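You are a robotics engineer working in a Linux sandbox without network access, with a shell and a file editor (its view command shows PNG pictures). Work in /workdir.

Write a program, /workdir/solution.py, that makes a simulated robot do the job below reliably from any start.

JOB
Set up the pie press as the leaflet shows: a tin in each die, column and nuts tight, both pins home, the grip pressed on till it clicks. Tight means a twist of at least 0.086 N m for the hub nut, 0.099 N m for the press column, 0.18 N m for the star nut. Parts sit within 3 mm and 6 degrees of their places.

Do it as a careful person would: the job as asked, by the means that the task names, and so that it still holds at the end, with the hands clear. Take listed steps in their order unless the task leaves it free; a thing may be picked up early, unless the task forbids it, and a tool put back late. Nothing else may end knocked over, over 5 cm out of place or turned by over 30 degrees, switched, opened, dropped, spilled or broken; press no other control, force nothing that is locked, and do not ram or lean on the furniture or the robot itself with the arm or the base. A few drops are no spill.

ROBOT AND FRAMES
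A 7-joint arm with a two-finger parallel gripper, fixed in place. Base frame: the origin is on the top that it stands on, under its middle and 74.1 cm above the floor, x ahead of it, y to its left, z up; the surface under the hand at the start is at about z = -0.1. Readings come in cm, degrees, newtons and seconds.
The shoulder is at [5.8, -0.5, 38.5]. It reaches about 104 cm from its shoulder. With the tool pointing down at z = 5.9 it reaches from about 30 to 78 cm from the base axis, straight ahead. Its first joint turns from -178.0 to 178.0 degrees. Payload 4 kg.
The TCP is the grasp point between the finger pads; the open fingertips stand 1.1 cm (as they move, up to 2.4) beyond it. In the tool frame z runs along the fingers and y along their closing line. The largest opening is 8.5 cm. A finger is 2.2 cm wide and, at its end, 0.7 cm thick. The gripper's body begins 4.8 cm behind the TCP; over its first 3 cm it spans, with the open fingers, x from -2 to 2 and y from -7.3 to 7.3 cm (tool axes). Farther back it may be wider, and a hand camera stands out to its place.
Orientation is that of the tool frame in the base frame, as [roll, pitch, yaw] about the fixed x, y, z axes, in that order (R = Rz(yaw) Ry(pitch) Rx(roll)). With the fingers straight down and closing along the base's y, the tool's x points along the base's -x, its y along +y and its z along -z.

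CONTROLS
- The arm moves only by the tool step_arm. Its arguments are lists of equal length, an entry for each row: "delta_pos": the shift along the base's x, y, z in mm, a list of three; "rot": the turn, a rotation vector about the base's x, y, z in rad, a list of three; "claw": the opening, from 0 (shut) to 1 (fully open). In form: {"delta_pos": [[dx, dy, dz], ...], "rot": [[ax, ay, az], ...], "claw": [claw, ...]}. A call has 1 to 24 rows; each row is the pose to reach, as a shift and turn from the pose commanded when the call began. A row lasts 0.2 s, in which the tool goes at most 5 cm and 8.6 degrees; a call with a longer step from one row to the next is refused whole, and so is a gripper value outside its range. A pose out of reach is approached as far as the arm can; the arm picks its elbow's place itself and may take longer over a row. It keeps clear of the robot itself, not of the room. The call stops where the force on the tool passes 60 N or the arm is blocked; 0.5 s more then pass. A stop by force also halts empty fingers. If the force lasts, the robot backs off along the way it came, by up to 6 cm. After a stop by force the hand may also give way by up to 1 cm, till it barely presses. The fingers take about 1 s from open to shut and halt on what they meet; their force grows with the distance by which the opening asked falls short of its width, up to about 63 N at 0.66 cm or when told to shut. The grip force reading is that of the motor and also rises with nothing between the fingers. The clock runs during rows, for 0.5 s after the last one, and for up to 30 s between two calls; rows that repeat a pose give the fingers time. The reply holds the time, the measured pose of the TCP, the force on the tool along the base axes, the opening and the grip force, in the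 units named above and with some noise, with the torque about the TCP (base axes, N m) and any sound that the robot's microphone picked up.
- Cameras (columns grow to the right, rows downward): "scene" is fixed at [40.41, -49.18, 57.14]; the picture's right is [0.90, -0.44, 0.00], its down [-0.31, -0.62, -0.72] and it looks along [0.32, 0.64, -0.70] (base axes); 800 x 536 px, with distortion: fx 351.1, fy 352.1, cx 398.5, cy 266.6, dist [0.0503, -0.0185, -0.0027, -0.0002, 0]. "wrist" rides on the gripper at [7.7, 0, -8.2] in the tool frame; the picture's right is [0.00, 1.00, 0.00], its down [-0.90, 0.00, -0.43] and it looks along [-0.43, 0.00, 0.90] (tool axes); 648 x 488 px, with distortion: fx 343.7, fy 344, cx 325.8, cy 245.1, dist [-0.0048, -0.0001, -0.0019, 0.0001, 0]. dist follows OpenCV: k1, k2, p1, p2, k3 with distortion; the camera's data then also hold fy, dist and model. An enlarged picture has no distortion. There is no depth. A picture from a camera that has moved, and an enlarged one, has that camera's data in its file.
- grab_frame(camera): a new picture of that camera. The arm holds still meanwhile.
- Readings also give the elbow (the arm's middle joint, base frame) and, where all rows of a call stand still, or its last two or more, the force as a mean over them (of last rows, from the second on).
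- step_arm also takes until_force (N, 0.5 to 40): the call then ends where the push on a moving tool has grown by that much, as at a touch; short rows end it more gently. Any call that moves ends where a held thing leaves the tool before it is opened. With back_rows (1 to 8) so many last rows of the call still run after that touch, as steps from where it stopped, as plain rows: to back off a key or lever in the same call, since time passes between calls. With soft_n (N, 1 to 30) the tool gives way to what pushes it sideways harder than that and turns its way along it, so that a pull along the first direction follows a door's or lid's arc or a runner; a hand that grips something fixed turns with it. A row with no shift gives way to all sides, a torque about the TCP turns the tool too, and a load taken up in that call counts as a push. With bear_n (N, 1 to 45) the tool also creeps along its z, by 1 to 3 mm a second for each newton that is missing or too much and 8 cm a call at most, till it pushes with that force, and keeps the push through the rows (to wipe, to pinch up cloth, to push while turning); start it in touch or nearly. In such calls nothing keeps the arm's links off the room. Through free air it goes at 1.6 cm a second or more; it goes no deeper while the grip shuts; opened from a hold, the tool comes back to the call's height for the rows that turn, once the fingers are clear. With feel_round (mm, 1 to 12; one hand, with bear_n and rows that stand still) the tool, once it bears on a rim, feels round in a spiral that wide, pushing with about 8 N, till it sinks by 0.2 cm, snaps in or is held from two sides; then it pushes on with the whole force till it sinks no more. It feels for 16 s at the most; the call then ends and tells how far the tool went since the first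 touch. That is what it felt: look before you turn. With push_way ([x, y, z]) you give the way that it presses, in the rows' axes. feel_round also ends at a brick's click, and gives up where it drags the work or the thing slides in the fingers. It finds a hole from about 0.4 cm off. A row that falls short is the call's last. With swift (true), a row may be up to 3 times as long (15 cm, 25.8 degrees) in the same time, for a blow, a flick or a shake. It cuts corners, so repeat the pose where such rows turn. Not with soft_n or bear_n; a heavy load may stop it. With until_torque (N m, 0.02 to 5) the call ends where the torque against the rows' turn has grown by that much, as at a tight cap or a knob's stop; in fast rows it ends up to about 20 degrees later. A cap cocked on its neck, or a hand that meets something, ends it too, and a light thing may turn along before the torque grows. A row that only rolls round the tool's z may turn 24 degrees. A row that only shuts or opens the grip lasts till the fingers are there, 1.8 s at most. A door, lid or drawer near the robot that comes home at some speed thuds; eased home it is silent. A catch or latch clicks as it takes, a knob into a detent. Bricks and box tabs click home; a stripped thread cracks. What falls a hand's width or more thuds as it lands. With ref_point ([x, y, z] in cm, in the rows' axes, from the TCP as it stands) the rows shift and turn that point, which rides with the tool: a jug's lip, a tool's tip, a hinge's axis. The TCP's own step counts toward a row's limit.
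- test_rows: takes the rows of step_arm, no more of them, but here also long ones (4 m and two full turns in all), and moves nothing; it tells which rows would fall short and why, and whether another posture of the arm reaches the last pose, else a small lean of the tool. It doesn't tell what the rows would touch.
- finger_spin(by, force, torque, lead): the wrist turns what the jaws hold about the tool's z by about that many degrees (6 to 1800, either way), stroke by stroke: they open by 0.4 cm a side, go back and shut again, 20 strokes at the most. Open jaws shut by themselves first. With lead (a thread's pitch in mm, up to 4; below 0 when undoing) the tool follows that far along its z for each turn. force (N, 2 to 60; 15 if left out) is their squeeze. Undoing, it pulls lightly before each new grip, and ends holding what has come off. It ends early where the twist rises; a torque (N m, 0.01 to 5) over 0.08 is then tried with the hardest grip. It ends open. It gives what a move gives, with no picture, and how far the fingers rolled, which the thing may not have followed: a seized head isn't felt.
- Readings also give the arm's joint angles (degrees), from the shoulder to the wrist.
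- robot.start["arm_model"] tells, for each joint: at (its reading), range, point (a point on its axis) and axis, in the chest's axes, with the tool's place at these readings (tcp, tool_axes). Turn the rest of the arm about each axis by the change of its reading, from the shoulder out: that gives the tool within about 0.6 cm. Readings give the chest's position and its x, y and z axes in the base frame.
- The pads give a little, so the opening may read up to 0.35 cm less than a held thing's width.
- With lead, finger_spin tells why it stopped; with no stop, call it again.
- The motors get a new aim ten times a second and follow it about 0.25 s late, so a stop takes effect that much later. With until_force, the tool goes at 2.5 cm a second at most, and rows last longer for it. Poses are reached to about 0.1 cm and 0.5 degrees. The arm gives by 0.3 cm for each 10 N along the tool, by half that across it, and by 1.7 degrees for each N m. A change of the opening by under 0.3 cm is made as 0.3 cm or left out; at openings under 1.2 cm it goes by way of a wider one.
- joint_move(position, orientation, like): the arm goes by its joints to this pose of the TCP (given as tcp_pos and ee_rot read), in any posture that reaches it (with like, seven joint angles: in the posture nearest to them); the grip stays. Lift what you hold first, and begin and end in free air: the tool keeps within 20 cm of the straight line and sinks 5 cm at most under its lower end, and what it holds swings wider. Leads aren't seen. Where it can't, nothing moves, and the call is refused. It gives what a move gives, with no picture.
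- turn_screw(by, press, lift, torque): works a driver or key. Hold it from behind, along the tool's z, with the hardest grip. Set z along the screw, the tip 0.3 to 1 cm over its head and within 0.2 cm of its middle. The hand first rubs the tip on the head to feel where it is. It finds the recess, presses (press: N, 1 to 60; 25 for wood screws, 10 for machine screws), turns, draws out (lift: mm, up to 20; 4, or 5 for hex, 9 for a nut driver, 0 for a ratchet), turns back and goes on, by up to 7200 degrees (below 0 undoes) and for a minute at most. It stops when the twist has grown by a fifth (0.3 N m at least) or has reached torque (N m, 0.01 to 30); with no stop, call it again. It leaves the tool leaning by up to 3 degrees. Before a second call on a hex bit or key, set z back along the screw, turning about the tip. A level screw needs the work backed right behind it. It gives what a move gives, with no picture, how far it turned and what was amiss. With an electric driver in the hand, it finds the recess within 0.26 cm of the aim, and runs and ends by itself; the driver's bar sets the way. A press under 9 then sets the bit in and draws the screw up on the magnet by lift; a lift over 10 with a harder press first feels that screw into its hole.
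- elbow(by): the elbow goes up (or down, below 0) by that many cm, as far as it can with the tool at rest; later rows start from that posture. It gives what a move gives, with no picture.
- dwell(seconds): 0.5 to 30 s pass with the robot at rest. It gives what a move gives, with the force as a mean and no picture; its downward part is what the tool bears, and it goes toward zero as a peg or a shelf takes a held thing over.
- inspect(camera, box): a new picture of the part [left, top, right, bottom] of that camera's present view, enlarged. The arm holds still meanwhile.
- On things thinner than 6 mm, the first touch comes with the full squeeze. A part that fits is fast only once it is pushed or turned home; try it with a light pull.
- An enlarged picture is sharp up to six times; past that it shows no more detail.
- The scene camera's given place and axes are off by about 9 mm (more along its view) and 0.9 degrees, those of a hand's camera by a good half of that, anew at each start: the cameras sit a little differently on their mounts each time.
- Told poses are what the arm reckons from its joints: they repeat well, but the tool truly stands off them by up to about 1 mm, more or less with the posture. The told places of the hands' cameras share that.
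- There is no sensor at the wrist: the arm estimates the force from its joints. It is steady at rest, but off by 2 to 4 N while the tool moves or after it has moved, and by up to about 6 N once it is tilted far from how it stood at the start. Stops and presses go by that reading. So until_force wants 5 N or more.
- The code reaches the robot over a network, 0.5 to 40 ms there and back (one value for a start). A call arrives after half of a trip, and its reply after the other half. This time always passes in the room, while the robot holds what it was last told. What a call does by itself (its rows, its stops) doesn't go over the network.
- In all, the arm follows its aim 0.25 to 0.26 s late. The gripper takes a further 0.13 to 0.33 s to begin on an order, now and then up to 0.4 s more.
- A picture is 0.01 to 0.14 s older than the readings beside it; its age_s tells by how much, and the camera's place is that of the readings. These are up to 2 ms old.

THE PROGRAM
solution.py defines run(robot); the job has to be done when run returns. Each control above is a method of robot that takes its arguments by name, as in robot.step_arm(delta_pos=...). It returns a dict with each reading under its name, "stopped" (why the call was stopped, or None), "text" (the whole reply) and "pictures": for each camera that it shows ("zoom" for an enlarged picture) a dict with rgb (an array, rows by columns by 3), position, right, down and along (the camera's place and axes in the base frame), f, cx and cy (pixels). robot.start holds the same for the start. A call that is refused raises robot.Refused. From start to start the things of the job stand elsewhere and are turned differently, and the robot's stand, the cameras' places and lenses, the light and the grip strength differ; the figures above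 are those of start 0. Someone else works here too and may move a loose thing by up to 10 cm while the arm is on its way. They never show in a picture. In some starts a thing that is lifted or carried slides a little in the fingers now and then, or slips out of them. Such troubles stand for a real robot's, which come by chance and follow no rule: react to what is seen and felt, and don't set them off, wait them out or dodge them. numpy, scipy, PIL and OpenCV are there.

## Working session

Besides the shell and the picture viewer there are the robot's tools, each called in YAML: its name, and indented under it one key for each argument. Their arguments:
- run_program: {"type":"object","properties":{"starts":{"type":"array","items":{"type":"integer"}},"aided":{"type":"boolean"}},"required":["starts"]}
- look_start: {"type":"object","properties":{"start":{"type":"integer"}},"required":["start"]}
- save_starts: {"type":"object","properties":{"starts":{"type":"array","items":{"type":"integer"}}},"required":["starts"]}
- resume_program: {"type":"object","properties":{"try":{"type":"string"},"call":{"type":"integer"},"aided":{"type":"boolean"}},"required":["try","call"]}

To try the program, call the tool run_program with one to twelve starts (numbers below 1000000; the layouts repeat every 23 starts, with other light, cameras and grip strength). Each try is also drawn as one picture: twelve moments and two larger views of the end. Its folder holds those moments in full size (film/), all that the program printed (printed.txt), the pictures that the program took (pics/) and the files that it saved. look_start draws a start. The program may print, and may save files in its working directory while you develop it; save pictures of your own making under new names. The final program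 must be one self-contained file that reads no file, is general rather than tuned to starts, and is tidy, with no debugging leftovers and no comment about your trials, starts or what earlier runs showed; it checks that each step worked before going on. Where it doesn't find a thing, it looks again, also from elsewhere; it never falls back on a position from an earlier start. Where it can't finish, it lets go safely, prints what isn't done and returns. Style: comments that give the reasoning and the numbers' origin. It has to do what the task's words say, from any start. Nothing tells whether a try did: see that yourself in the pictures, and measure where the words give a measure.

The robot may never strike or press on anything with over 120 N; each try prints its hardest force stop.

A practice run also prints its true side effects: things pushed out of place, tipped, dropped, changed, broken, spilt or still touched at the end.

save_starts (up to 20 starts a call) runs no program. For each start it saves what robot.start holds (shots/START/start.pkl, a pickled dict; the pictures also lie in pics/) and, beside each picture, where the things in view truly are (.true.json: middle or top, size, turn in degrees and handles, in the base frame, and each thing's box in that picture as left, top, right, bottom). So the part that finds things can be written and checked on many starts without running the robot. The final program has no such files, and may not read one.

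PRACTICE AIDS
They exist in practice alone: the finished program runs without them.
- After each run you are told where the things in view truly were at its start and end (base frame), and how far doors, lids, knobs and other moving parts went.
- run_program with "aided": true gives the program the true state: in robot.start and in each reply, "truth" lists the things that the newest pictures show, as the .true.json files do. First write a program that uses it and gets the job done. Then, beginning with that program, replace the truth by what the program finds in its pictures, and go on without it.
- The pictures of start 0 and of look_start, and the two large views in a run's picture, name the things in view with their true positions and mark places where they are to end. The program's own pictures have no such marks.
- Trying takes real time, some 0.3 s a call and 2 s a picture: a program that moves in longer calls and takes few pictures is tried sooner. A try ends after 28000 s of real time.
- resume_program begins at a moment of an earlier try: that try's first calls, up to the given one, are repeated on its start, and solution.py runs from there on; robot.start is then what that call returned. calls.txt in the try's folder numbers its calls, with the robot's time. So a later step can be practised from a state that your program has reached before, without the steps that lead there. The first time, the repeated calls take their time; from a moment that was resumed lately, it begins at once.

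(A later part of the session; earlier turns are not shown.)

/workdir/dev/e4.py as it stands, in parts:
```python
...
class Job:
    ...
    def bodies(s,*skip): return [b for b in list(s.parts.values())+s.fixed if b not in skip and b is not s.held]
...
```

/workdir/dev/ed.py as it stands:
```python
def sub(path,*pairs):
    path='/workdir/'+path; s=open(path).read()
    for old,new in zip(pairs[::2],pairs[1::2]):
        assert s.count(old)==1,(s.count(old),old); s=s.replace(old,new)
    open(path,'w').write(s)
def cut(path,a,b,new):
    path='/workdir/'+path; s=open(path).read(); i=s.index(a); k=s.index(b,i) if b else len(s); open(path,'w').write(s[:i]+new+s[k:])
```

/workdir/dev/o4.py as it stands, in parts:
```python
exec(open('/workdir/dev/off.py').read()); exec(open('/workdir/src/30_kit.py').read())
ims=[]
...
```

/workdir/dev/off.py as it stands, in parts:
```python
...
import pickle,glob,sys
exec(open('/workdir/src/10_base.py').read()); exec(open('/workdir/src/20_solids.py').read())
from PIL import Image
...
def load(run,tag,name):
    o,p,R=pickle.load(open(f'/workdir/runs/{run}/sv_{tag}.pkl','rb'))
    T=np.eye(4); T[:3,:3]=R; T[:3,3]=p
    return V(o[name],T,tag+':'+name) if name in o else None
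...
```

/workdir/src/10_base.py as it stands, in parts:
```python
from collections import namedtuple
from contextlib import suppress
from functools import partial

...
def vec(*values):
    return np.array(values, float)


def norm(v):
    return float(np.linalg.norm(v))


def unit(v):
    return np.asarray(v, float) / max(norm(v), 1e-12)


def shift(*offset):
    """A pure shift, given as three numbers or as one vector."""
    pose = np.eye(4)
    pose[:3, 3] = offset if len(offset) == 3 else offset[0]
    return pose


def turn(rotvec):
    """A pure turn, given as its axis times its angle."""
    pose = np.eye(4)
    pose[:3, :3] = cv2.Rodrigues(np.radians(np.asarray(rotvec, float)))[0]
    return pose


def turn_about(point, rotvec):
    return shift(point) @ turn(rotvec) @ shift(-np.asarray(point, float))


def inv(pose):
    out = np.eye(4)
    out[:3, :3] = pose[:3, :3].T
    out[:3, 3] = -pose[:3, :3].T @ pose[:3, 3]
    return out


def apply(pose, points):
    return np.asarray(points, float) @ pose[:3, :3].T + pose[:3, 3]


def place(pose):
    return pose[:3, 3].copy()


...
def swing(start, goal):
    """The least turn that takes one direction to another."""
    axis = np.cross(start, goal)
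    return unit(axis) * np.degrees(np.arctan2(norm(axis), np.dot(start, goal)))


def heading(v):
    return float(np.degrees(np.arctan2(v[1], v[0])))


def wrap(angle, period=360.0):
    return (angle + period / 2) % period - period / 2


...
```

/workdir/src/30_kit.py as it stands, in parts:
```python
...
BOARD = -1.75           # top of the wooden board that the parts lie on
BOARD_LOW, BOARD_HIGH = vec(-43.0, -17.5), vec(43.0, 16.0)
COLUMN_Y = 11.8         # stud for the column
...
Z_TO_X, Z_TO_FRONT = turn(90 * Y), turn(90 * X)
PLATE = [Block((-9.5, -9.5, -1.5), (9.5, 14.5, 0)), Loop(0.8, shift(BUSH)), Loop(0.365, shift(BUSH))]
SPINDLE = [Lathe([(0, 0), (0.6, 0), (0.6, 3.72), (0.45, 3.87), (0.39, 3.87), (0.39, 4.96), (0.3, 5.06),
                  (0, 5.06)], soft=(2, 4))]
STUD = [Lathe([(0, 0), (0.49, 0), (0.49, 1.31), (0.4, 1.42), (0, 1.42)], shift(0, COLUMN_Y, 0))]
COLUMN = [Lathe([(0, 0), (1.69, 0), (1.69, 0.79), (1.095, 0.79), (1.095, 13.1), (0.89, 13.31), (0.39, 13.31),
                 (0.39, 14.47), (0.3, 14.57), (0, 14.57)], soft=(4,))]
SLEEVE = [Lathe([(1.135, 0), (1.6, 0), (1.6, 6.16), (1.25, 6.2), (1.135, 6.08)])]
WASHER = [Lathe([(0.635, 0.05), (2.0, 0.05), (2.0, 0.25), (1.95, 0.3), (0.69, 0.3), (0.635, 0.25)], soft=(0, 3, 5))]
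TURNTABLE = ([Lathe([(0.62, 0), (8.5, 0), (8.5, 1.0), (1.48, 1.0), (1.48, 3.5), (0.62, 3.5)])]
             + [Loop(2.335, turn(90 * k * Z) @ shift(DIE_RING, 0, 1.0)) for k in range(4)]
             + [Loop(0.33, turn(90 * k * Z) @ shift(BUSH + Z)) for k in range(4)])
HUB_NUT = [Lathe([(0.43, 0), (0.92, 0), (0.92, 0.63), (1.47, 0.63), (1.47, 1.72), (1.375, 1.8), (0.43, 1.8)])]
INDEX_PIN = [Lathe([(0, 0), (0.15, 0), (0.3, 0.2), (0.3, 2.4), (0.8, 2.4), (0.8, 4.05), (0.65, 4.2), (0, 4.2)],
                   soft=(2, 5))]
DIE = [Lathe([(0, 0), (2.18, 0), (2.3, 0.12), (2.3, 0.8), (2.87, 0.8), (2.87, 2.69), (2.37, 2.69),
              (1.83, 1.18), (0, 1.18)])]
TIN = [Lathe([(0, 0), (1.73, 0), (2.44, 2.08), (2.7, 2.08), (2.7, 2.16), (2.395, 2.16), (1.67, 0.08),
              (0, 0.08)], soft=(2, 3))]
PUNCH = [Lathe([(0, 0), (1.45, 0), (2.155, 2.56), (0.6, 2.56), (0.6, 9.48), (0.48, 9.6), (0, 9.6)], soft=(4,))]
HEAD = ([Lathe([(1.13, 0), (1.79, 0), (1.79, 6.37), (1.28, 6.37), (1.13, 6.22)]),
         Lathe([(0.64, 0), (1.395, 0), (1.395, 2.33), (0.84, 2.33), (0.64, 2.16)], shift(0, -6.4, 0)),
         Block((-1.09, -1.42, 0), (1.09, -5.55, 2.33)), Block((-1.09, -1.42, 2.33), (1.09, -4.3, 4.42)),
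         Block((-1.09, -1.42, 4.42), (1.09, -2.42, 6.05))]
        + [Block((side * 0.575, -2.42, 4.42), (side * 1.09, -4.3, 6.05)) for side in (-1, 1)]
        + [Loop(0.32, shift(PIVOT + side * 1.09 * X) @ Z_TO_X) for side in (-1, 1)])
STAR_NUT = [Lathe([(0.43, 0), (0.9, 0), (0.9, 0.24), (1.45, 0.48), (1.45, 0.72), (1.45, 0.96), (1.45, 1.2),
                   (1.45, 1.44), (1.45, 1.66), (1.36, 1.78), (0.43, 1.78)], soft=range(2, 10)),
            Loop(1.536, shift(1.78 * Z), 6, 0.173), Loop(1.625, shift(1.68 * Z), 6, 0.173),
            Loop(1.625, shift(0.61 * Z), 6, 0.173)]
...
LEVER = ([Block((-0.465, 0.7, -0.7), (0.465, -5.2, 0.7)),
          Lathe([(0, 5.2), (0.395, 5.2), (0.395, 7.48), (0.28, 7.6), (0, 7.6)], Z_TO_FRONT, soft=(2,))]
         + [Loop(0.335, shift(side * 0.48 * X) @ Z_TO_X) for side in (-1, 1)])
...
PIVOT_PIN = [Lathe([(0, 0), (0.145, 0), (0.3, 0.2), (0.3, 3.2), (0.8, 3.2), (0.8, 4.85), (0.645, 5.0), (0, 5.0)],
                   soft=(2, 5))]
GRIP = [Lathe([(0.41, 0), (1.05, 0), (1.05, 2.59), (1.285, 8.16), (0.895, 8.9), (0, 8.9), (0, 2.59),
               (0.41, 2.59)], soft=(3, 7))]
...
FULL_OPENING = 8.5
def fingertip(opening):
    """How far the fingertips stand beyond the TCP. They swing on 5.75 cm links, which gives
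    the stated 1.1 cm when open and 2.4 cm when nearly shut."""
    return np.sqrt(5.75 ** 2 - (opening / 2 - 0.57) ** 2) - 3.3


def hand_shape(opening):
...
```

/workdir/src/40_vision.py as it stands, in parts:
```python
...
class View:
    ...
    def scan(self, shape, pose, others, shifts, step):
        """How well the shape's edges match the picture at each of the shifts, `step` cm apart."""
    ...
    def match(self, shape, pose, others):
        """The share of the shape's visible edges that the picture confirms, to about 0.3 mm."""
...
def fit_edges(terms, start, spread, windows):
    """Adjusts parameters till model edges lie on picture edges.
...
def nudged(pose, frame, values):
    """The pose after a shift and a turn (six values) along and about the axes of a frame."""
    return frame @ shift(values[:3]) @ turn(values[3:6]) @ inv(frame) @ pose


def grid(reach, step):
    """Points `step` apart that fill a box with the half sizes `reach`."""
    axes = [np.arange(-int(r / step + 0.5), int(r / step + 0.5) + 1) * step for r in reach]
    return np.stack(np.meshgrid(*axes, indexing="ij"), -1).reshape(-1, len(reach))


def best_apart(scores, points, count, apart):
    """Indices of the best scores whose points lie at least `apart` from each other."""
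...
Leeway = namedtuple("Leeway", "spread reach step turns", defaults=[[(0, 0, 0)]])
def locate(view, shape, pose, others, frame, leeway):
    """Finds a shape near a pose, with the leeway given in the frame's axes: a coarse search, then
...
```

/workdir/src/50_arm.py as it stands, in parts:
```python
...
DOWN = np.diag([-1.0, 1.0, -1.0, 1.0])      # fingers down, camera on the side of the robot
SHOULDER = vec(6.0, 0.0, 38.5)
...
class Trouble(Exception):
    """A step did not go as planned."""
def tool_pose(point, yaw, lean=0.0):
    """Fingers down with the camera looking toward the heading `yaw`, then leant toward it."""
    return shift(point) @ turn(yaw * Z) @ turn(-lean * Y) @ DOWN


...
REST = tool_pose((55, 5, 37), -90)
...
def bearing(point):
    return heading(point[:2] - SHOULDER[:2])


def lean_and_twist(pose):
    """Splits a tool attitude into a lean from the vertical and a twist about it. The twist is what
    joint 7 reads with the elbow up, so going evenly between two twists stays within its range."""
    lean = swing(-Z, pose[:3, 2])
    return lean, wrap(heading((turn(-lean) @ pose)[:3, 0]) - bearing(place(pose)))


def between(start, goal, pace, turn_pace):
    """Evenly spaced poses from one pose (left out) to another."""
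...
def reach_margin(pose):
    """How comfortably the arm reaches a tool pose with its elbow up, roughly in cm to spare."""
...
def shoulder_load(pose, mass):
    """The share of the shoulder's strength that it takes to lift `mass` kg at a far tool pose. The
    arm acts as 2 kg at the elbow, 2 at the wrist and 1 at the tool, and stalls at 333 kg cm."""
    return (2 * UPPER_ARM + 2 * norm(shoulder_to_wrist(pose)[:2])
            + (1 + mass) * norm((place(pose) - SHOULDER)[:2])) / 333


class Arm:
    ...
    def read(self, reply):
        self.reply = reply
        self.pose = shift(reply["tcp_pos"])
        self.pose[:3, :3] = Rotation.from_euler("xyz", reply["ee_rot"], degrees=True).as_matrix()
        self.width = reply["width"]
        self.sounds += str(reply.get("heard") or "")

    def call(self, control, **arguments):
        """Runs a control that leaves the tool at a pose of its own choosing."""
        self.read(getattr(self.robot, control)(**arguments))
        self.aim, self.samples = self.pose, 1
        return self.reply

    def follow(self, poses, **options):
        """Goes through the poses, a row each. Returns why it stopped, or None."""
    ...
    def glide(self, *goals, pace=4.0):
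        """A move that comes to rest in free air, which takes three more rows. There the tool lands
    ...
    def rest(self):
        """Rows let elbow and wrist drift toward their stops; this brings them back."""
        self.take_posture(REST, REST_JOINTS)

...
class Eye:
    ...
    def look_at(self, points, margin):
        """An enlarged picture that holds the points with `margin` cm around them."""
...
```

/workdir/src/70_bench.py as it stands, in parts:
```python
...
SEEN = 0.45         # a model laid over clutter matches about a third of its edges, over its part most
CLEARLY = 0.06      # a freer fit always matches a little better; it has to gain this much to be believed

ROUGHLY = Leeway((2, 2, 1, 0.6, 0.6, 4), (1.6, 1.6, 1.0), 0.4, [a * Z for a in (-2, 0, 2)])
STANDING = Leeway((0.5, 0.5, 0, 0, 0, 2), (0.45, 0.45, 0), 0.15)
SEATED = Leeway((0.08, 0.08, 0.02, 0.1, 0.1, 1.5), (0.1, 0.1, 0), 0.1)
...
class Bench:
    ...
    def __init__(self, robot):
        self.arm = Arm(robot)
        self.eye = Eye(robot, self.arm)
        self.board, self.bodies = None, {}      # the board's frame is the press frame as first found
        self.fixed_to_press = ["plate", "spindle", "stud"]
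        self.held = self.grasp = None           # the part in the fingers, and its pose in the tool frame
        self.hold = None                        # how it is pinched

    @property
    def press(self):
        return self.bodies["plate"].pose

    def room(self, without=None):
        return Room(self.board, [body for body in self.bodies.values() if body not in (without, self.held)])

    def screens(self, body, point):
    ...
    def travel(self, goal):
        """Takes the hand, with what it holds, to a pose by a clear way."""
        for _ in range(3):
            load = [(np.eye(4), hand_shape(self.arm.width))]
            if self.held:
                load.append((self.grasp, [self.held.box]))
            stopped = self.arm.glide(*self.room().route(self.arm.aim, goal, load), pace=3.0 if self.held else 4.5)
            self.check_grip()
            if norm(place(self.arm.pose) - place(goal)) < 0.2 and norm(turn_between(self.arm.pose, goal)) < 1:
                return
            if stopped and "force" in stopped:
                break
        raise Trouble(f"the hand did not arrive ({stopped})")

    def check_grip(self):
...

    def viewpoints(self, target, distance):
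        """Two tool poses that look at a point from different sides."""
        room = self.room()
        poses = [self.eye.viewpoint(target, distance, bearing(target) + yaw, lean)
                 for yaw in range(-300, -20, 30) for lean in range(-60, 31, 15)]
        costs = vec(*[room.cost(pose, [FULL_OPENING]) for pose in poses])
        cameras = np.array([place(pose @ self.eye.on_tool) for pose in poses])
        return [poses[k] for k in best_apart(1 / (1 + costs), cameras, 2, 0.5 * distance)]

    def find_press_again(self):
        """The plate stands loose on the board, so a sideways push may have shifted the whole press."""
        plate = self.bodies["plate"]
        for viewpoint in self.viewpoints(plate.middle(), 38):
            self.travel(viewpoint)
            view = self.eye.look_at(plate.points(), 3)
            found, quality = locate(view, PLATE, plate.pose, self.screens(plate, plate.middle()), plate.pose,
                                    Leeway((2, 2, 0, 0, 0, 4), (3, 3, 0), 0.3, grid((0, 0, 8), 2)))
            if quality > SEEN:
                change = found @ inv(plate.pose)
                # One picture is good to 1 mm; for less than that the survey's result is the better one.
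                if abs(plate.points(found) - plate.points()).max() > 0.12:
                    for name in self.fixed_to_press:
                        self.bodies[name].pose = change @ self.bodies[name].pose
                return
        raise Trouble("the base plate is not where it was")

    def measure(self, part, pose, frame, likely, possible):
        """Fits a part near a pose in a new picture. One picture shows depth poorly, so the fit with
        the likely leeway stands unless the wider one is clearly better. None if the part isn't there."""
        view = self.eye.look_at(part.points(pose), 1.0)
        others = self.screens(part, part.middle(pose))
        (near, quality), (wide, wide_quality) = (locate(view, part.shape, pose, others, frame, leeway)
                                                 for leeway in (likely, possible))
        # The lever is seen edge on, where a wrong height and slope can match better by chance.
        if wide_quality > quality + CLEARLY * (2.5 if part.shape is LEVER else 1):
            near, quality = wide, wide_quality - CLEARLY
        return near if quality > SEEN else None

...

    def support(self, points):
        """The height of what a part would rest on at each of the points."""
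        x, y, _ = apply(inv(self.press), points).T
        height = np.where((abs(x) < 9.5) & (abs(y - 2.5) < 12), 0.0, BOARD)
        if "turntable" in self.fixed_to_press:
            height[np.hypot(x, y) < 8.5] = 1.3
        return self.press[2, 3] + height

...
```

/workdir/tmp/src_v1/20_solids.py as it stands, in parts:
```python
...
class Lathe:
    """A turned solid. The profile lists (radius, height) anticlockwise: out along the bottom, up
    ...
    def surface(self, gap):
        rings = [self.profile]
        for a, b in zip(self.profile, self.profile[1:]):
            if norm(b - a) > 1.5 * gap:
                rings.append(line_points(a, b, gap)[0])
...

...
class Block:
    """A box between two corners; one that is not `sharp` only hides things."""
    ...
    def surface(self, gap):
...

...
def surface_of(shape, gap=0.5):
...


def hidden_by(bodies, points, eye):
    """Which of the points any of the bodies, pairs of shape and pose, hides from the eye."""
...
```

View /workdir/tmp/v.png

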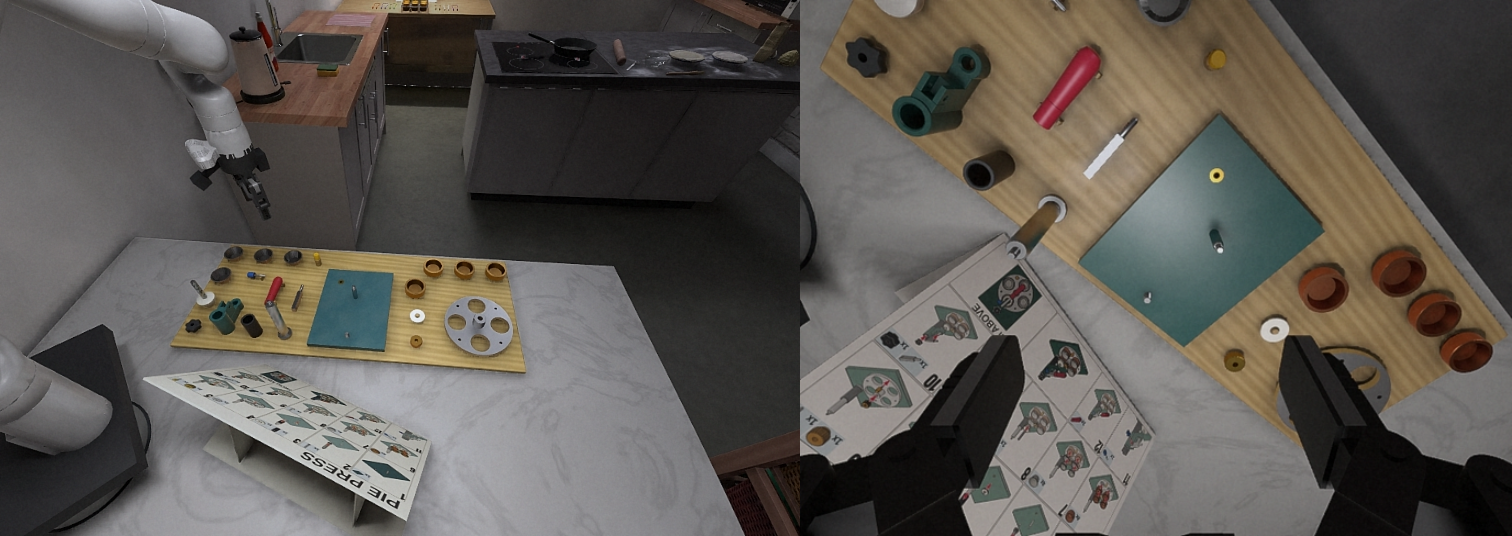

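```bash
cd /workdir && mkdir -p old && cp -r src old/src_025
cat > src/60_plan.py <<'E'


# ---------------------------------------------------------------------------
# Parts, and ways to hold them.
# ---------------------------------------------------------------------------

TAKING_GAP, LEAVING_GAP = 1.2, 0.6      # how much wider than a part the fingers open
NEARLY = 0.25       # a part this near its place is there; the job allows 0.3


class Hold:
    """A way to pinch a part: the fingers close across `width` round `point` and their tips pass it
    by `bite`. At a lean of 0 they point along the part's -z and close along its y, or along its z
    if `endwise`; `spins` turn all that about the part's z."""

    def __init__(self, point, width, bite, leans=range(0, 181, 15), spins=range(0, 360, 10), endwise=False):
        self.point, self.width, self.bite, self.spins = vec(*point), width, bite, np.array(spins)
        self.stances = [turn(roll * X) @ turn(-lean * Y) @ DOWN @ shift((bite - fingertip(width)) * Z)
                        for lean in sorted({wrap(sign * lean) for lean in leans for sign in (-1, 1)}, key=abs)
                        for roll in ((90, -90) if endwise else (0,))]

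    def tools(self, stance):
        """The tool's poses in the part's frame, one for each spin."""
        return [shift(self.point) @ turn(spin * Z) @ stance for spin in self.spins]


class Body:
    """Something with a shape and a pose in the base frame."""

    def __init__(self, name, shape, pose):
        self.name, self.shape, self.pose = name, shape, pose
        self.cloud = surface_of(shape)
        self.box = Block(self.cloud.min(0), self.cloud.max(0))
        self.radius = np.linalg.norm(self.cloud - self.middle(np.eye(4)), axis=1).max()

    def points(self, pose=None):
        return apply(self.pose if pose is None else pose, self.cloud)

    def middle(self, pose=None):
        return apply(self.pose if pose is None else pose, (self.box.low + self.box.high) / 2)


class Part(Body):
    """A loose part, with its holds from the best to the worst. It rests on a flat top with one of
    its directions `ups` pointing up, and looks the same after a turn of `repeat` about its z (0: any
    turn). The fingers are asked to close `squeeze` under its width; 1 cm gives their full force."""

    def __init__(self, name, shape, pose, ups, holds, repeat=0, squeeze=1.0, mass=0.1):
        super().__init__(name, shape, pose)
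        self.ups = [unit(up) for up in ups]
        self.holds, self.repeat, self.squeeze, self.mass = holds, repeat, squeeze, mass
        self.lost_at = None     # where it was last, for as long as it is missing
        self.seat = None        # where it belongs, once its turn has come

    def sits_at(self, pose):
        return norm(self.middle() - self.middle(pose)) < NEARLY and norm(swing(pose[:3, 2], self.pose[:3, 2])) < 5

    def centred(self, attitude):
        return shift(-self.middle(attitude)) @ attitude

    def resting(self, step):
        """Its attitudes on a flat top, `step` degrees apart, as poses with its middle at the origin."""
        return [self.centred(turn(yaw * Z) @ turn(swing(up + 1e-9 * X, Z))) for up in self.ups
                for yaw in np.arange(0, 360 if abs(up[2]) < 1 else self.repeat or 1, step)]

    def leaning(self, step):
        """Likewise, the attitudes that it may take with one side up on something, by up to 40 degrees."""
        attitudes = [turn(yaw * Z) @ turn(-tilt * Y) @ turn(spin * Z)
                     for tilt in np.arange(step, 180, step) for spin in np.arange(0, self.repeat or 1, step)
                     for yaw in np.arange(0, 360, step / np.sin(np.radians(tilt)))]
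        return [self.centred(attitude) for attitude in attitudes
                if (self.ups @ attitude[2, :3]).max() > np.cos(np.radians(40))]


def lay_out(press):
    """The parts where the board presents them, and the fixed things. A part's place on the board
    only says where to look first: each is found in a picture before it is touched. Its first hold
    is the one for that place; the others are for when it has fallen over."""
    def at(x, y, z=0.0):
        return press @ shift(x, y, BOARD + z)

    steep, across_x, across_y, lobes = range(0, 75, 5), (90, 270), (0, 180), range(0, 360, 60)
    parts = [
        Part("column", COLUMN, at(16, 11.5), [Z, (1, 0, -0.05)],
             [Hold(11.6 * Z, 2.19, 1.7, [0]), Hold(7.5 * Z, 2.19, 0.5), Hold(4 * Z, 2.19, 0.7)], mass=0.4),
        Part("sleeve", SLEEVE, at(23.5, 11.5), [Z, X],
             [Hold(5.6 * Z, 3.15, 0.5, [0]), Hold(4 * Z, 3.15, 0.8), Hold(3.1 * Z, 6.2, 1.2, [0], endwise=True)]),
        Part("washer", WASHER, at(-17, 4, 0.8), [Z],
             [Hold(0.15 * Z, 4.0, 0.7, [0]), Hold(0.15 * Z, 4.0, 0.1, [0, 15, 30, 45, 60])], squeeze=0.5),
        Part("turntable", TURNTABLE, at(-32.5, 5.5, 0.8), [Z], [Hold(2.7 * Z, 2.96, 0.85, steep)],
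             repeat=90, mass=0.6),
        Part("hub nut", HUB_NUT, at(-17, 11.5), [Z, X, -Z],
             [Hold(1.2 * Z, 2.95, 0.9, [0, 10]), Hold(1.2 * Z, 2.95, 0.4), Hold(1.2 * Z, 2.95, -0.15)]),
        Part("index pin", INDEX_PIN, at(13.5, -12.5, 0.2), [X],
             [Hold(3.4 * Z, 1.6, 0.75), Hold(3.5 * Z, 1.6, 0.2), Hold(3.25 * Z, 1.6, -0.05, [45]),
              Hold(2.1 * Z, 4.2, 0.6, [0], endwise=True)]),
        Part("punch", PUNCH, at(39, 4), [Z, (1, 0, -0.225)],
             [Hold(8 * Z, 1.2, 1.5, [0, 10, 20]), Hold(5 * Z, 1.2, 0.6), Hold(8 * Z, 1.2, 0.4),
              Hold(2.4 * Z, 4.25, 0.8)]),
        Part("head", HEAD, at(31, 11), [Z, (1, 0.06, 0), (-1, 0.06, 0), (0, 0.73, -0.68), (0, 0.13, -1)],
             [Hold((0, -3.1, 4.4), 2.18, 1.4, [0, 10, 20, 30], across_x), Hold((0, -3.2, 2.5), 2.18, 0, spins=across_x),
              Hold((0, -1.25, 4.4), 6.09, 0.6, spins=across_y), Hold(3.2 * Z, 3.58, 0.8, spins=across_x)], repeat=360),
        Part("lever", LEVER, at(15.5, 4.5, 1.5), [Z, X, -X, -Y],
             [Hold(-2.6 * Y, 0.99, 0.5, [0], across_x), Hold(-3.2 * Y, 0.99, -0.25, spins=across_x),
              Hold(-3.2 * Y, 1.4, 0.35, spins=[0], endwise=True), Hold(-3.2 * Y, 1.4, -0.55, spins=[0], endwise=True)],
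             repeat=360),
        Part("star nut", STAR_NUT, at(39, 11.5), [Z, Y, -Z],
             [Hold(1.2 * Z, 3.3, 0.85, [0, 5, 10, 15], lobes), Hold(1.2 * Z, 3.3, 0.4, spins=lobes),
              Hold(1.2 * Z, 3.6, 0.4, spins=range(30, 360, 60))], repeat=60),
        Part("pivot pin", PIVOT_PIN, at(26.8, -5.5, 1.6) @ Z_TO_X, [X],
             [Hold(4.9 * Z, 1.6, 0.7, [90]), Hold(4.1 * Z, 1.6, 0.35), Hold(2.5 * Z, 5.0, 0.6, [0], endwise=True)]),
        Part("grip", GRIP, at(22.57, 4.2, 1.76) @ Z_TO_FRONT, [(1, 0, 0.028)],
             [Hold(4.4 * Z, 2.3, 1.05, [90]), Hold(4.4 * Z, 2.3, 0.5), Hold(7.5 * Z, 2.55, 0.6),
              Hold(1.3 * Z, 2.1, 0.6)])]
    for k, spot in enumerate([(-16, -4.5), (-21, -12.5), (-30, -12.5), (-39, -12.5)], 1):
        parts.append(Part(f"die {k}", DIE, at(*spot), [Z, X, -Z],
                          [Hold(2.15 * Z, 5.75, 0.6, steep), Hold(1.75 * Z, 5.75, 0.7),
                           Hold(1.35 * Z, 2.69, 0, [0], endwise=True)], mass=0.15))
    for k, spot in enumerate([(21, -13), (30, -13), (39, -13), (39, -4.5)], 1):
        # The thin tins are squeezed less; by how they are turned, the fingers halt at 4.85 to 5.1 cm.
        parts.append(Part(f"tin {k}", TIN, at(*spot), [Z, (1, 0, -0.1), -Z],
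                          [Hold(2.1 * Z, 5.1, 1.0, [0]), Hold(2.1 * Z, 5.1, 0.45), Hold(2.1 * Z, 5.1, -1.05, [135])],
                          squeeze=0.58))

    def peg(radius, height):
        return Lathe([(0, 0), (radius, 0), (radius, height), (0, height)])

    stand = Lathe([(0, 0), (1.3, 0), (1.3, 0.8), (0.55, 0.8), (0.45, 1.8), (0, 1.8)])
    rests = [("washer's stand", at(-17, 4), stand), ("turntable's stand", at(-32.5, 5.5), stand),
             ("column's peg", at(16, 11.5), peg(0.42, 0.8)), ("sleeve's peg", at(23.5, 11.5), peg(1.0, 0.8)),
             ("hub nut's peg", at(-17, 11.5), peg(0.32, 0.8)), ("star nut's peg", at(39, 11.5), peg(0.32, 0.8)),
             ("index pin's holder", at(13.5, -12.5), peg(0.9, 2.52)),
             ("lever's rest", at(15.5, 1.9), Block((-0.45, -2.85, 0), (0.45, 2.85, 0.78))),
             ("grip's front rest", at(22.57, 3.0), Block((-1.5, -0.3, 0), (1.5, 0.3, 1.8))),
             ("grip's rear rest", at(22.57, -3.3), Block((-1.7, -0.3, 0), (1.7, 0.3, 1.8))),
             ("pivot pin's front rest", at(27.9, -5.5), Block((-0.3, -0.7, 0), (0.3, 0.7, 1.5))),
             ("pivot pin's rear rest", at(31.0, -5.5), Block((-0.55, -0.45, 0), (0.55, 0.45, 0.77)))]
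    fixed = [Body("plate", PLATE, press), Body("spindle", SPINDLE, press), Body("stud", STUD, press)]
    fixed += [Body(name, [solid], pose) for name, pose, solid in rests]
    return {body.name: body for body in parts + fixed}
E
cat > src/65_room.py <<'E'


# ---------------------------------------------------------------------------
# Room for the hand and for the parts.
# ---------------------------------------------------------------------------

def box_distances(points, low, high):
    """The distances from points to boxes; below zero inside."""
    outside = np.maximum(low - points, points - high)
    return np.linalg.norm(np.maximum(outside, 0), axis=-1) + np.minimum(outside.max(-1), 0)


def limits(boxes):
    """The low and the high corners of boxes, as one array."""
    return np.float32([[box.low for box in boxes], [box.high for box in boxes]])


@cache
def hand_limits(*openings):
    return limits([box for opening in openings for box in hand_shape(opening)])


# Taking a part with `tool` (a pose in its frame) and leaving it at the pose `end`.
Transfer = namedtuple("Transfer", "cost hold tool end", defaults=[np.inf, None, None, None])
BOX_CORNERS = np.array(list(np.ndindex(2, 2, 2)), np.float32)
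CELL, CELLS = 0.5, 520      # the map of heights reaches 130 cm each way from the robot


class Room:
    """Tells where the hand and a part can go among the bodies."""

    def __init__(self, board, bodies):
        self.board = board
        self.clouds = [np.float32(body.points()) for body in bodies]
        # The leaflet's stand leans away from the board's rear edge; this slope covers it.
        slope = [(x, 19 + 0.5 * z, z - 3) for x in range(-40, 26, 2) for z in range(0, 32, 2)]
        self.clouds.append(np.float32(apply(board, slope)))
        self.middles = np.array([(c.min(0) + c.max(0)) / 2 for c in self.clouds])
        self.radii = np.array([np.linalg.norm(c - m, axis=1).max() for c, m in zip(self.clouds, self.middles)])
        self.known_costs = {}

    def gaps(self, pose, boxes, enough):
        """Gaps from each box at the pose to board and table (first row) and to each body nearer than `enough`."""
        low, high = boxes[:, :, None]
        corners = apply(inv(self.board) @ pose, low + BOX_CORNERS * (high - low))
        rows = [np.minimum(box_distances(corners, BOARD_LOW, BOARD_HIGH), corners[..., 2] - BOARD_LOW[2]).min(1)]
        back = np.float32(inv(pose))
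        nears = box_distances(apply(back, self.middles), low, high) < self.radii + enough
        for cloud, near in zip(self.clouds, nears.T):
            if near.any():
                points = cloud @ back[:3, :3].T + back[:3, 3]
                points = points[((points > low[near].min(0) - enough) & (points < high[near].max(0) + enough)).all(1)]
                rows.append(np.full(len(near), float(enough)))
                rows[-1][near] = box_distances(points, low[near], high[near]).min(1, initial=enough)
        return np.array(rows)

    def cost(self, tool, openings, mass=0.0):
        """What speaks against working at this tool pose; infinite if it can't be. One point stands
        for 12 degrees of lean, and the other terms are weighed against that."""
        if tool[2, 2] > -0.24:      # leant by over 76 degrees, the wrist would lie on the table
            return np.inf
        margin = min(reach_margin(tool), reach_margin(tool @ shift(-3 * Z)))
        if margin < 0:
            return np.inf
        lean, twist = lean_and_twist(tool)
        cost = (norm(lean) / 12 + abs(twist - 30) / 150 + 3 * max(0, 1 - margin / 3) ** 2
                + 100 * max(0, shoulder_load(tool, mass) - 0.94))
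        boxes = hand_limits(*openings)
        # The fingers' boxes are exact and have to come close; the rest of the hand is known less well.
        finger = boxes[0, :, 2] > -4
        least, ample = np.where(finger, 0.02, 0.15), np.where(finger, 0.7, 2.0)
        for back in (0, 1.2, 3):
            gaps = self.gaps(tool @ shift(-back * Z), boxes, 2.0)
            if (gaps < least).any():
                return np.inf
            tight = np.maximum(0, 1 - gaps / ample) ** 2
            cost += 2 * (tight[:, finger].max(1).sum() + tight[:, ~finger].max(1).sum())
        return cost

    def costs(self, part, pose, hold, stance, gap):
        """The costs of all spins of a hold on a part at a pose, with the fingers opening by `gap`."""
        key = pose.tobytes(), hold, stance.tobytes(), gap
        if key not in self.known_costs:
            low, high = hand_limits(hold.width + 0.8)[:, :, None]
            costs = []
            for tool in hold.tools(stance):
                cost = self.cost(pose @ tool, (hold.width, hold.width + gap), part.mass)
                fits = cost < np.inf and box_distances(part.points(inv(tool)), low, high).min() > 0.1
                costs.append(cost if fits else np.inf)
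            self.known_costs[key] = np.array(costs)
        return self.known_costs[key]

    def transfer(self, part, start, end):
        """The best way to take a part at one pose and leave it at another, turned as its shape allows."""
        best = Transfer()
        for rank, hold in enumerate(part.holds):
            change = hold.spins - hold.spins[:, None]
            extra = 4 * rank + abs(wrap(change)) / 400 + np.where(change % (part.repeat or 1), np.inf, 0)
            for stance in hold.stances:
                take = self.costs(part, start, hold, stance, TAKING_GAP)
                if take.min() < best.cost:
                    total = take[:, None] + self.costs(part, end, hold, stance, LEAVING_GAP) + extra
                    i, j = np.unravel_index(total.argmin(), total.shape)
                    if total[i, j] < best.cost:
                        best = Transfer(total[i, j], hold, hold.tools(stance)[i], end @ turn(change[i, j] * Z))
            if best.hold:
                break
        return best

    def detour(self, part, goal):
        """The first of several transfers that take a part to a goal by way of free spots."""
        ends, stops = [(goal, 0.0)], self.free_poses(part)
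        for _ in range(3):      # backward from the goal, one more stop each time
            ends = [(stop, min(self.transfer(part, stop, end).cost + rest for end, rest in ends)) for stop in stops]
            ends = [(stop, rest) for stop, rest in ends if rest < np.inf]
            firsts = [(self.transfer(part, part.pose, stop), rest) for stop, rest in ends]
            first = min(firsts, key=lambda pair: pair[0].cost + pair[1], default=[Transfer()])[0]
            if first.hold or not ends:
                break
        return first

    @cached_property
    def relief(self):
        """The height of table, board and bodies over a grid of cells."""
        heights = np.full((CELLS, CELLS), self.board[2, 3] + BOARD_LOW[2], np.float32)
        points = np.vstack(self.clouds[:-1] + [apply(self.board, Block(BOARD_LOW, BOARD_HIGH).surface(CELL))])
        np.maximum.at(heights, self.cells(points), points[:, 2])
        return cv2.morphologyEx(heights, cv2.MORPH_CLOSE, np.ones((3, 3)))

    @staticmethod
    def cells(points):
        return tuple(np.clip(points[..., axis] / CELL + CELLS / 2, 0, CELLS - 1).astype(int) for axis in (0, 1))

    def settled(self, points, shifts):
        """The shifts, each with the height at which the points come to rest on what is beneath."""
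        points = points[np.argsort(points[:, 2])]
        lowest = points[np.unique(np.ravel_multi_index(self.cells(points), (CELLS, CELLS)), return_index=True)[1]]
        return np.c_[shifts[:, :2], (self.relief[self.cells(lowest + shifts[:, None])] - lowest[:, 2]).max(1)]

    def free_poses(self, part):
        """For each way that a part can rest, the roomiest flat spot in easy reach, on board or plate."""
        flat = cv2.morphologyEx(self.relief, cv2.MORPH_GRADIENT, np.ones((3, 3))) < 0.05
        spare = CELL * cv2.distanceTransform(np.uint8(flat), cv2.DIST_L2, 5)
        spots = apply(self.board, grid((39, 12, 0), 1.5))
        ease = -abs(np.linalg.norm((spots - SHOULDER)[:, :2], axis=1) - 55) / 12
        poses = []
        for attitude in part.resting(45):
            points = part.points(attitude)
            room = spare[self.cells(points[::3] + spots[:, None])].min(1)
            best = (np.minimum(room, 4) + ease - 9 * (room < 0.5)).argmax()
            if room[best] >= 0.5:
                poses.append(shift(self.settled(points, spots[[best]])[0]) @ attitude)
        return poses

    def route(self, start, goal, load, pace):
        """Poses on a way between two tool poses that rises no higher, and no sooner, than it takes
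        to leave 2 cm all round: a part that slips out should not fall far. The load lists what
        moves along, as pairs of a pose in the tool frame and boxes."""
        def line(a, b):
            return between(a, b, pace, 6.9)

        if norm((place(goal) - place(start))[:2]) < 4:
            gap = min(self.least_gap(pose, load, 1.1) for pose in (start, goal)) - 0.1
            if all(self.least_gap(pose, load, 1.1) >= gap for pose in line(start, goal)):
                return [goal]
        midway = bearing((place(start) + place(goal)) / 2)
        easy = tool_pose(apply(turn(midway * Z), (55, 0, goal[2, 3])) + SHOULDER * X, midway - 150)
        for way in ([start] + line(start, goal), [start] + line(start, easy) + line(easy, goal)):
            heights = vec(*[self.clear_height(pose, load) for pose in way])
            # One climb and one descent, each a pose away from the obstacle.
            heights = np.max([heights, np.r_[heights[1:], 0], np.r_[0, heights[:-1]]], axis=0)
            heights = np.minimum(np.maximum.accumulate(heights), np.maximum.accumulate(heights[::-1])[::-1])
            poses = [shift((height - pose[2, 3]) * Z) @ pose for pose, height in zip(way, heights)]
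            if min(map(reach_margin, poses)) > min(0, reach_margin(start), reach_margin(goal)) - 0.5:
                return poses + [goal]
        raise Trouble("there is no clear way for the hand")

    def least_gap(self, tool, load, enough):
        return min(enough, *(self.gaps(tool @ offset, boxes, enough).min() for offset, boxes in load))

    def clear_height(self, tool, load):
        while (gap := self.least_gap(tool, load, 2.0)) < 2.0:
            tool = shift(max(0.5, 2.0 - gap) * Z) @ tool
        return tool[2, 3]
E
cat > tmp/e.py <<'E'
exec(open('/workdir/dev/ed.py').read())
sub('src/10_base.py','from functools import partial','from functools import cache, cached_property, partial','from collections import namedtuple','from collections import Counter, namedtuple')
sub('src/30_kit.py','BOARD_LOW, BOARD_HIGH = vec(-43.0, -17.5), vec(43.0, 16.0)','BOARD_LOW, BOARD_HIGH = vec(-43.0, -17.5, BOARD - 1.5), vec(43.0, 16.0, BOARD)')
sub('src/50_arm.py','''        self.read(getattr(self.robot, control)(**arguments))
''','''        try:
            self.read(getattr(self.robot, control)(**arguments))
        except self.robot.Refused as refusal:
            raise Trouble(f"{control} was refused ({refusal})") from refusal
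''')
P='src/70_bench.py'
sub(P,'''        self.hold = None                        # how it is pinched
''','''        self.hold = None                        # how it is pinched
        self.plate_seen = None                  # the plate's pose as it last showed from the rest pose
''','''    def room(self, without=None):
        return Room(self.board, [body for body in self.bodies.values() if body not in (without, self.held)])
''','''    def room(self, *without):
        return Room(self.board, [body for body in self.bodies.values() if body not in (self.held, *without)])

    def loose_near(self, point, reach):
        """The parts not yet fitted that come within reach of a point, the nearest first."""
        gaps = {body: np.linalg.norm(body.points() - point, axis=1).min() for name, body in self.bodies.items()
                if isinstance(body, Part) and name not in self.fixed_to_press}
        return [part for part in sorted(gaps, key=gaps.get) if gaps[part] < reach]
''','''            load = [(np.eye(4), hand_shape(self.arm.width))]
            if self.held:
                load.append((self.grasp, [self.held.box]))
            stopped = self.arm.glide(*self.room().route(self.arm.aim, goal, load), pace=3.0 if self.held else 4.5)
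''','''            load = [(np.eye(4), limits(hand_shape(self.arm.width)))]
            if self.held:
                load.append((self.grasp, limits([self.held.box])))
            pace = 2.0 if self.held else 3.4
            stopped = self.arm.glide(*self.room().route(self.arm.aim, goal, load, pace), pace=pace + 1.5)
''','''                break
        raise Trouble(f"the hand did''','''                break
            if "at its end" in self.arm.reply["text"] and norm(place(self.arm.pose) - place(goal)) > 0.2:
                self.arm.rest()
        raise Trouble(f"the hand did''')
cut(P,'    def viewpoints(self','    def measure(','''    def viewpoints(self, target, distance):
        """Up to three tool poses that look at a point from different sides, with nothing in between."""
        room = self.room()
        poses = [self.eye.viewpoint(target, distance, bearing(target) + yaw, lean)
                 for yaw in range(-300, -20, 30) for lean in range(-60, 61, 15)]
        cameras = np.array([place(pose @ self.eye.on_tool) for pose in poses])
        near, screens = target + grid((2, 2, 0), 2), self.screens(None, target)
        costs = vec(*[room.cost(pose, [FULL_OPENING]) for pose in poses])
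        for k in np.flatnonzero(costs < np.inf):
            costs[k] += 8 * hidden_by(screens, near + 3 * unit(cameras[k] - target), cameras[k]).mean()
        return [poses[k] for k in best_apart(1 / (1 + costs), cameras, 3, 0.45 * distance)]

    def withdraw(self):
        """Goes to the rest pose. The plate stands loose on the board, and a sideways push may have
        shifted the whole press; seen from one and the same posture, a shift of 0.5 mm shows."""
        with suppress(Trouble):
            self.travel(REST)
        self.arm.rest()
        plate = self.bodies["plate"]
        found, quality = locate(self.eye.look_at(plate.points(), 3), PLATE, plate.pose,
                                self.screens(plate, plate.middle()), plate.pose, SHOVED)
        if quality < SEEN:
            raise Trouble("the base plate is not where it was")
        if self.plate_seen is None:
            self.plate_seen = found
        if abs(plate.points(found) - plate.points(self.plate_seen)).max() > 0.07:
            change, self.plate_seen = found @ inv(self.plate_seen), found
            for name in self.fixed_to_press:
                self.bodies[name].pose = change @ self.bodies[name].pose

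''')
sub(P,'STANDING = Leeway','SHOVED = Leeway((2, 2, 0, 0, 0, 4), (3, 3, 0), 0.3, grid((0, 0, 8), 2))\nSTANDING = Leeway')
cut(P,'    def support(self',None,'''    def candidates(self, part, view, spot, leaning):
        """Poses near a spot at which a picture may show the part, the likeliest first. Every attitude
        is tried at every place, at the height where the part would rest there."""
        room, step = self.room(part), float(np.clip(part.radius / 10, 0.28, 0.5))
        spots, guesses, scores = spot + grid((PATCH / 2 + 1, PATCH / 2 + 1, 0), step), [], []
        for twin in self.bodies.values():
            if twin.shape is part.shape and twin is not part and twin.lost_at is None:
                spots = spots[np.linalg.norm((spots - twin.middle())[:, :2], axis=1) > 1.5]
        for attitude in part.resting(8) + (part.leaning(12) if leaning else []):
            places = room.settled(part.points(attitude), spots)
            middle = np.median(places, 0)
            score = view.scan(part.shape, shift(middle) @ attitude, [], places - middle, step)
            for k in best_apart(score, places, 3, 1.5):
                guesses.append(shift(places[k]) @ attitude)
                scores.append(score[k])
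        marks = np.array([np.r_[part.middle(pose), 3 * pose[:3, 2], 3 * pose[:3, 1] * (part.repeat == 360)]
                          for pose in guesses])
        guesses = [guesses[k] for k in best_apart(scores, marks, 24, 1.0)]
        guesses += [pose for pose in (part.pose, part.seat) if pose is not None]
        found = [self.refine(part, [view], guess, step) for guess in guesses]
        return [pose for pose, quality in sorted(found, key=lambda pair: -pair[1]) if quality > SEEN]

    def refine(self, part, views, pose, slack):
        """Fits a part, free in all directions, to pictures. Returns its pose and its mean match."""
        frame, others = shift(part.middle(pose)), self.screens(part, part.middle(pose))
        terms = [(view, part.shape, others, lambda x, view=view: (view.pose, nudged(pose, frame, x))) for view in views]
        found = nudged(pose, frame, fit_edges(terms, np.zeros(6), (1, 1, 1, 15, 15, 15), np.geomspace(slack, 0.02, 6)))
        if any(twin.shape is part.shape and twin is not part and twin.lost_at is None
               and norm(twin.middle() - part.middle(found)) < 1 for twin in self.bodies.values()):
            return found, 0.0
        return found, np.mean([view.match(part.shape, found, others) for view in views])

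    def cross_check(self, part, view, pose):
        """Looks at a candidate from another side, which also fixes its depth. Returns its pose or None."""
        middle = part.middle(pose)
        ray = unit(place(view.pose) - middle)
        self.travel(min(self.viewpoints(middle, 18 + part.radius), default=REST,
                        key=lambda tool: unit(place(tool @ self.eye.on_tool) - middle) @ ray))
        second = self.eye.look_at(part.points(pose), 1.5)
        pose, _ = locate(second, part.shape, pose, self.screens(part, middle), shift(middle) @ turn(swing(Z, ray)),
                         Leeway((0.1, 0.1, 1.5, 0, 0, 0), (0, 0, 2.4), 0.2))
        pose, quality = self.refine(part, [view, second], pose, 0.15)
        if quality < SEEN + CLEARLY:
            return None
        # A thin part can only be pinched if its height is exact, and what it lies flat on tells that best.
        for up in part.ups:
            flat = turn_about(part.middle(pose), swing(pose[:3, :3] @ up, Z)) @ pose
            flat = shift(self.room(part).settled(part.points(flat), np.zeros((1, 3)))[0]) @ flat
            if abs(part.points(flat) - part.points(pose)).max() < NEARLY:
                return flat
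        return pose

    def search(self, part):
        """Finds a part that was moved or has fallen, patch by patch outward from where it was lost.
        Near there it may lean on something or be hidden from one side; farther off it has rolled."""
        spots = part.lost_at + grid((4 * PATCH, 4 * PATCH, 0), PATCH)
        spots[:, 2] = self.press[2, 3]
        spots = spots[box_distances(apply(inv(self.board), spots), BOARD_LOW, BOARD_HIGH + 10 * Y) < 8]
        away = np.linalg.norm((spots - part.lost_at)[:, :2], axis=1) / PATCH
        looks = sorted((away[k] + 1.5 * side, k, side) for k in range(len(spots)) for side in range(3))
        for _, k, side in looks[:45]:
            with suppress(Trouble):
                for viewpoint in self.viewpoints(spots[k], 22 + part.radius)[side:side + 1]:
                    self.travel(viewpoint)
                    view = self.eye.look_at([spots[k]], 0.7 * PATCH + part.radius)
                    for pose in self.candidates(part, view, spots[k], leaning=away[k] < 1.5)[:1]:
                        found = self.cross_check(part, view, pose)
                        if found is not None:
                            part.pose, part.lost_at = found, None
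                            return
        raise Trouble(f"the {part.name} is not to be found")
''')
sub(P,'''
ROUGHLY =''','''PATCH = 12.0        # side of the square that is searched for a missing part in one picture

ROUGHLY =''','''        for up in part.ups:
            flat =''','''        if not part.repeat:
            pose = pose @ turn(heading(pose[2, :3]) * Z)
        for up in part.ups:
            flat =''')
E
python3 tmp/e.py
```

```text
(no output)
```

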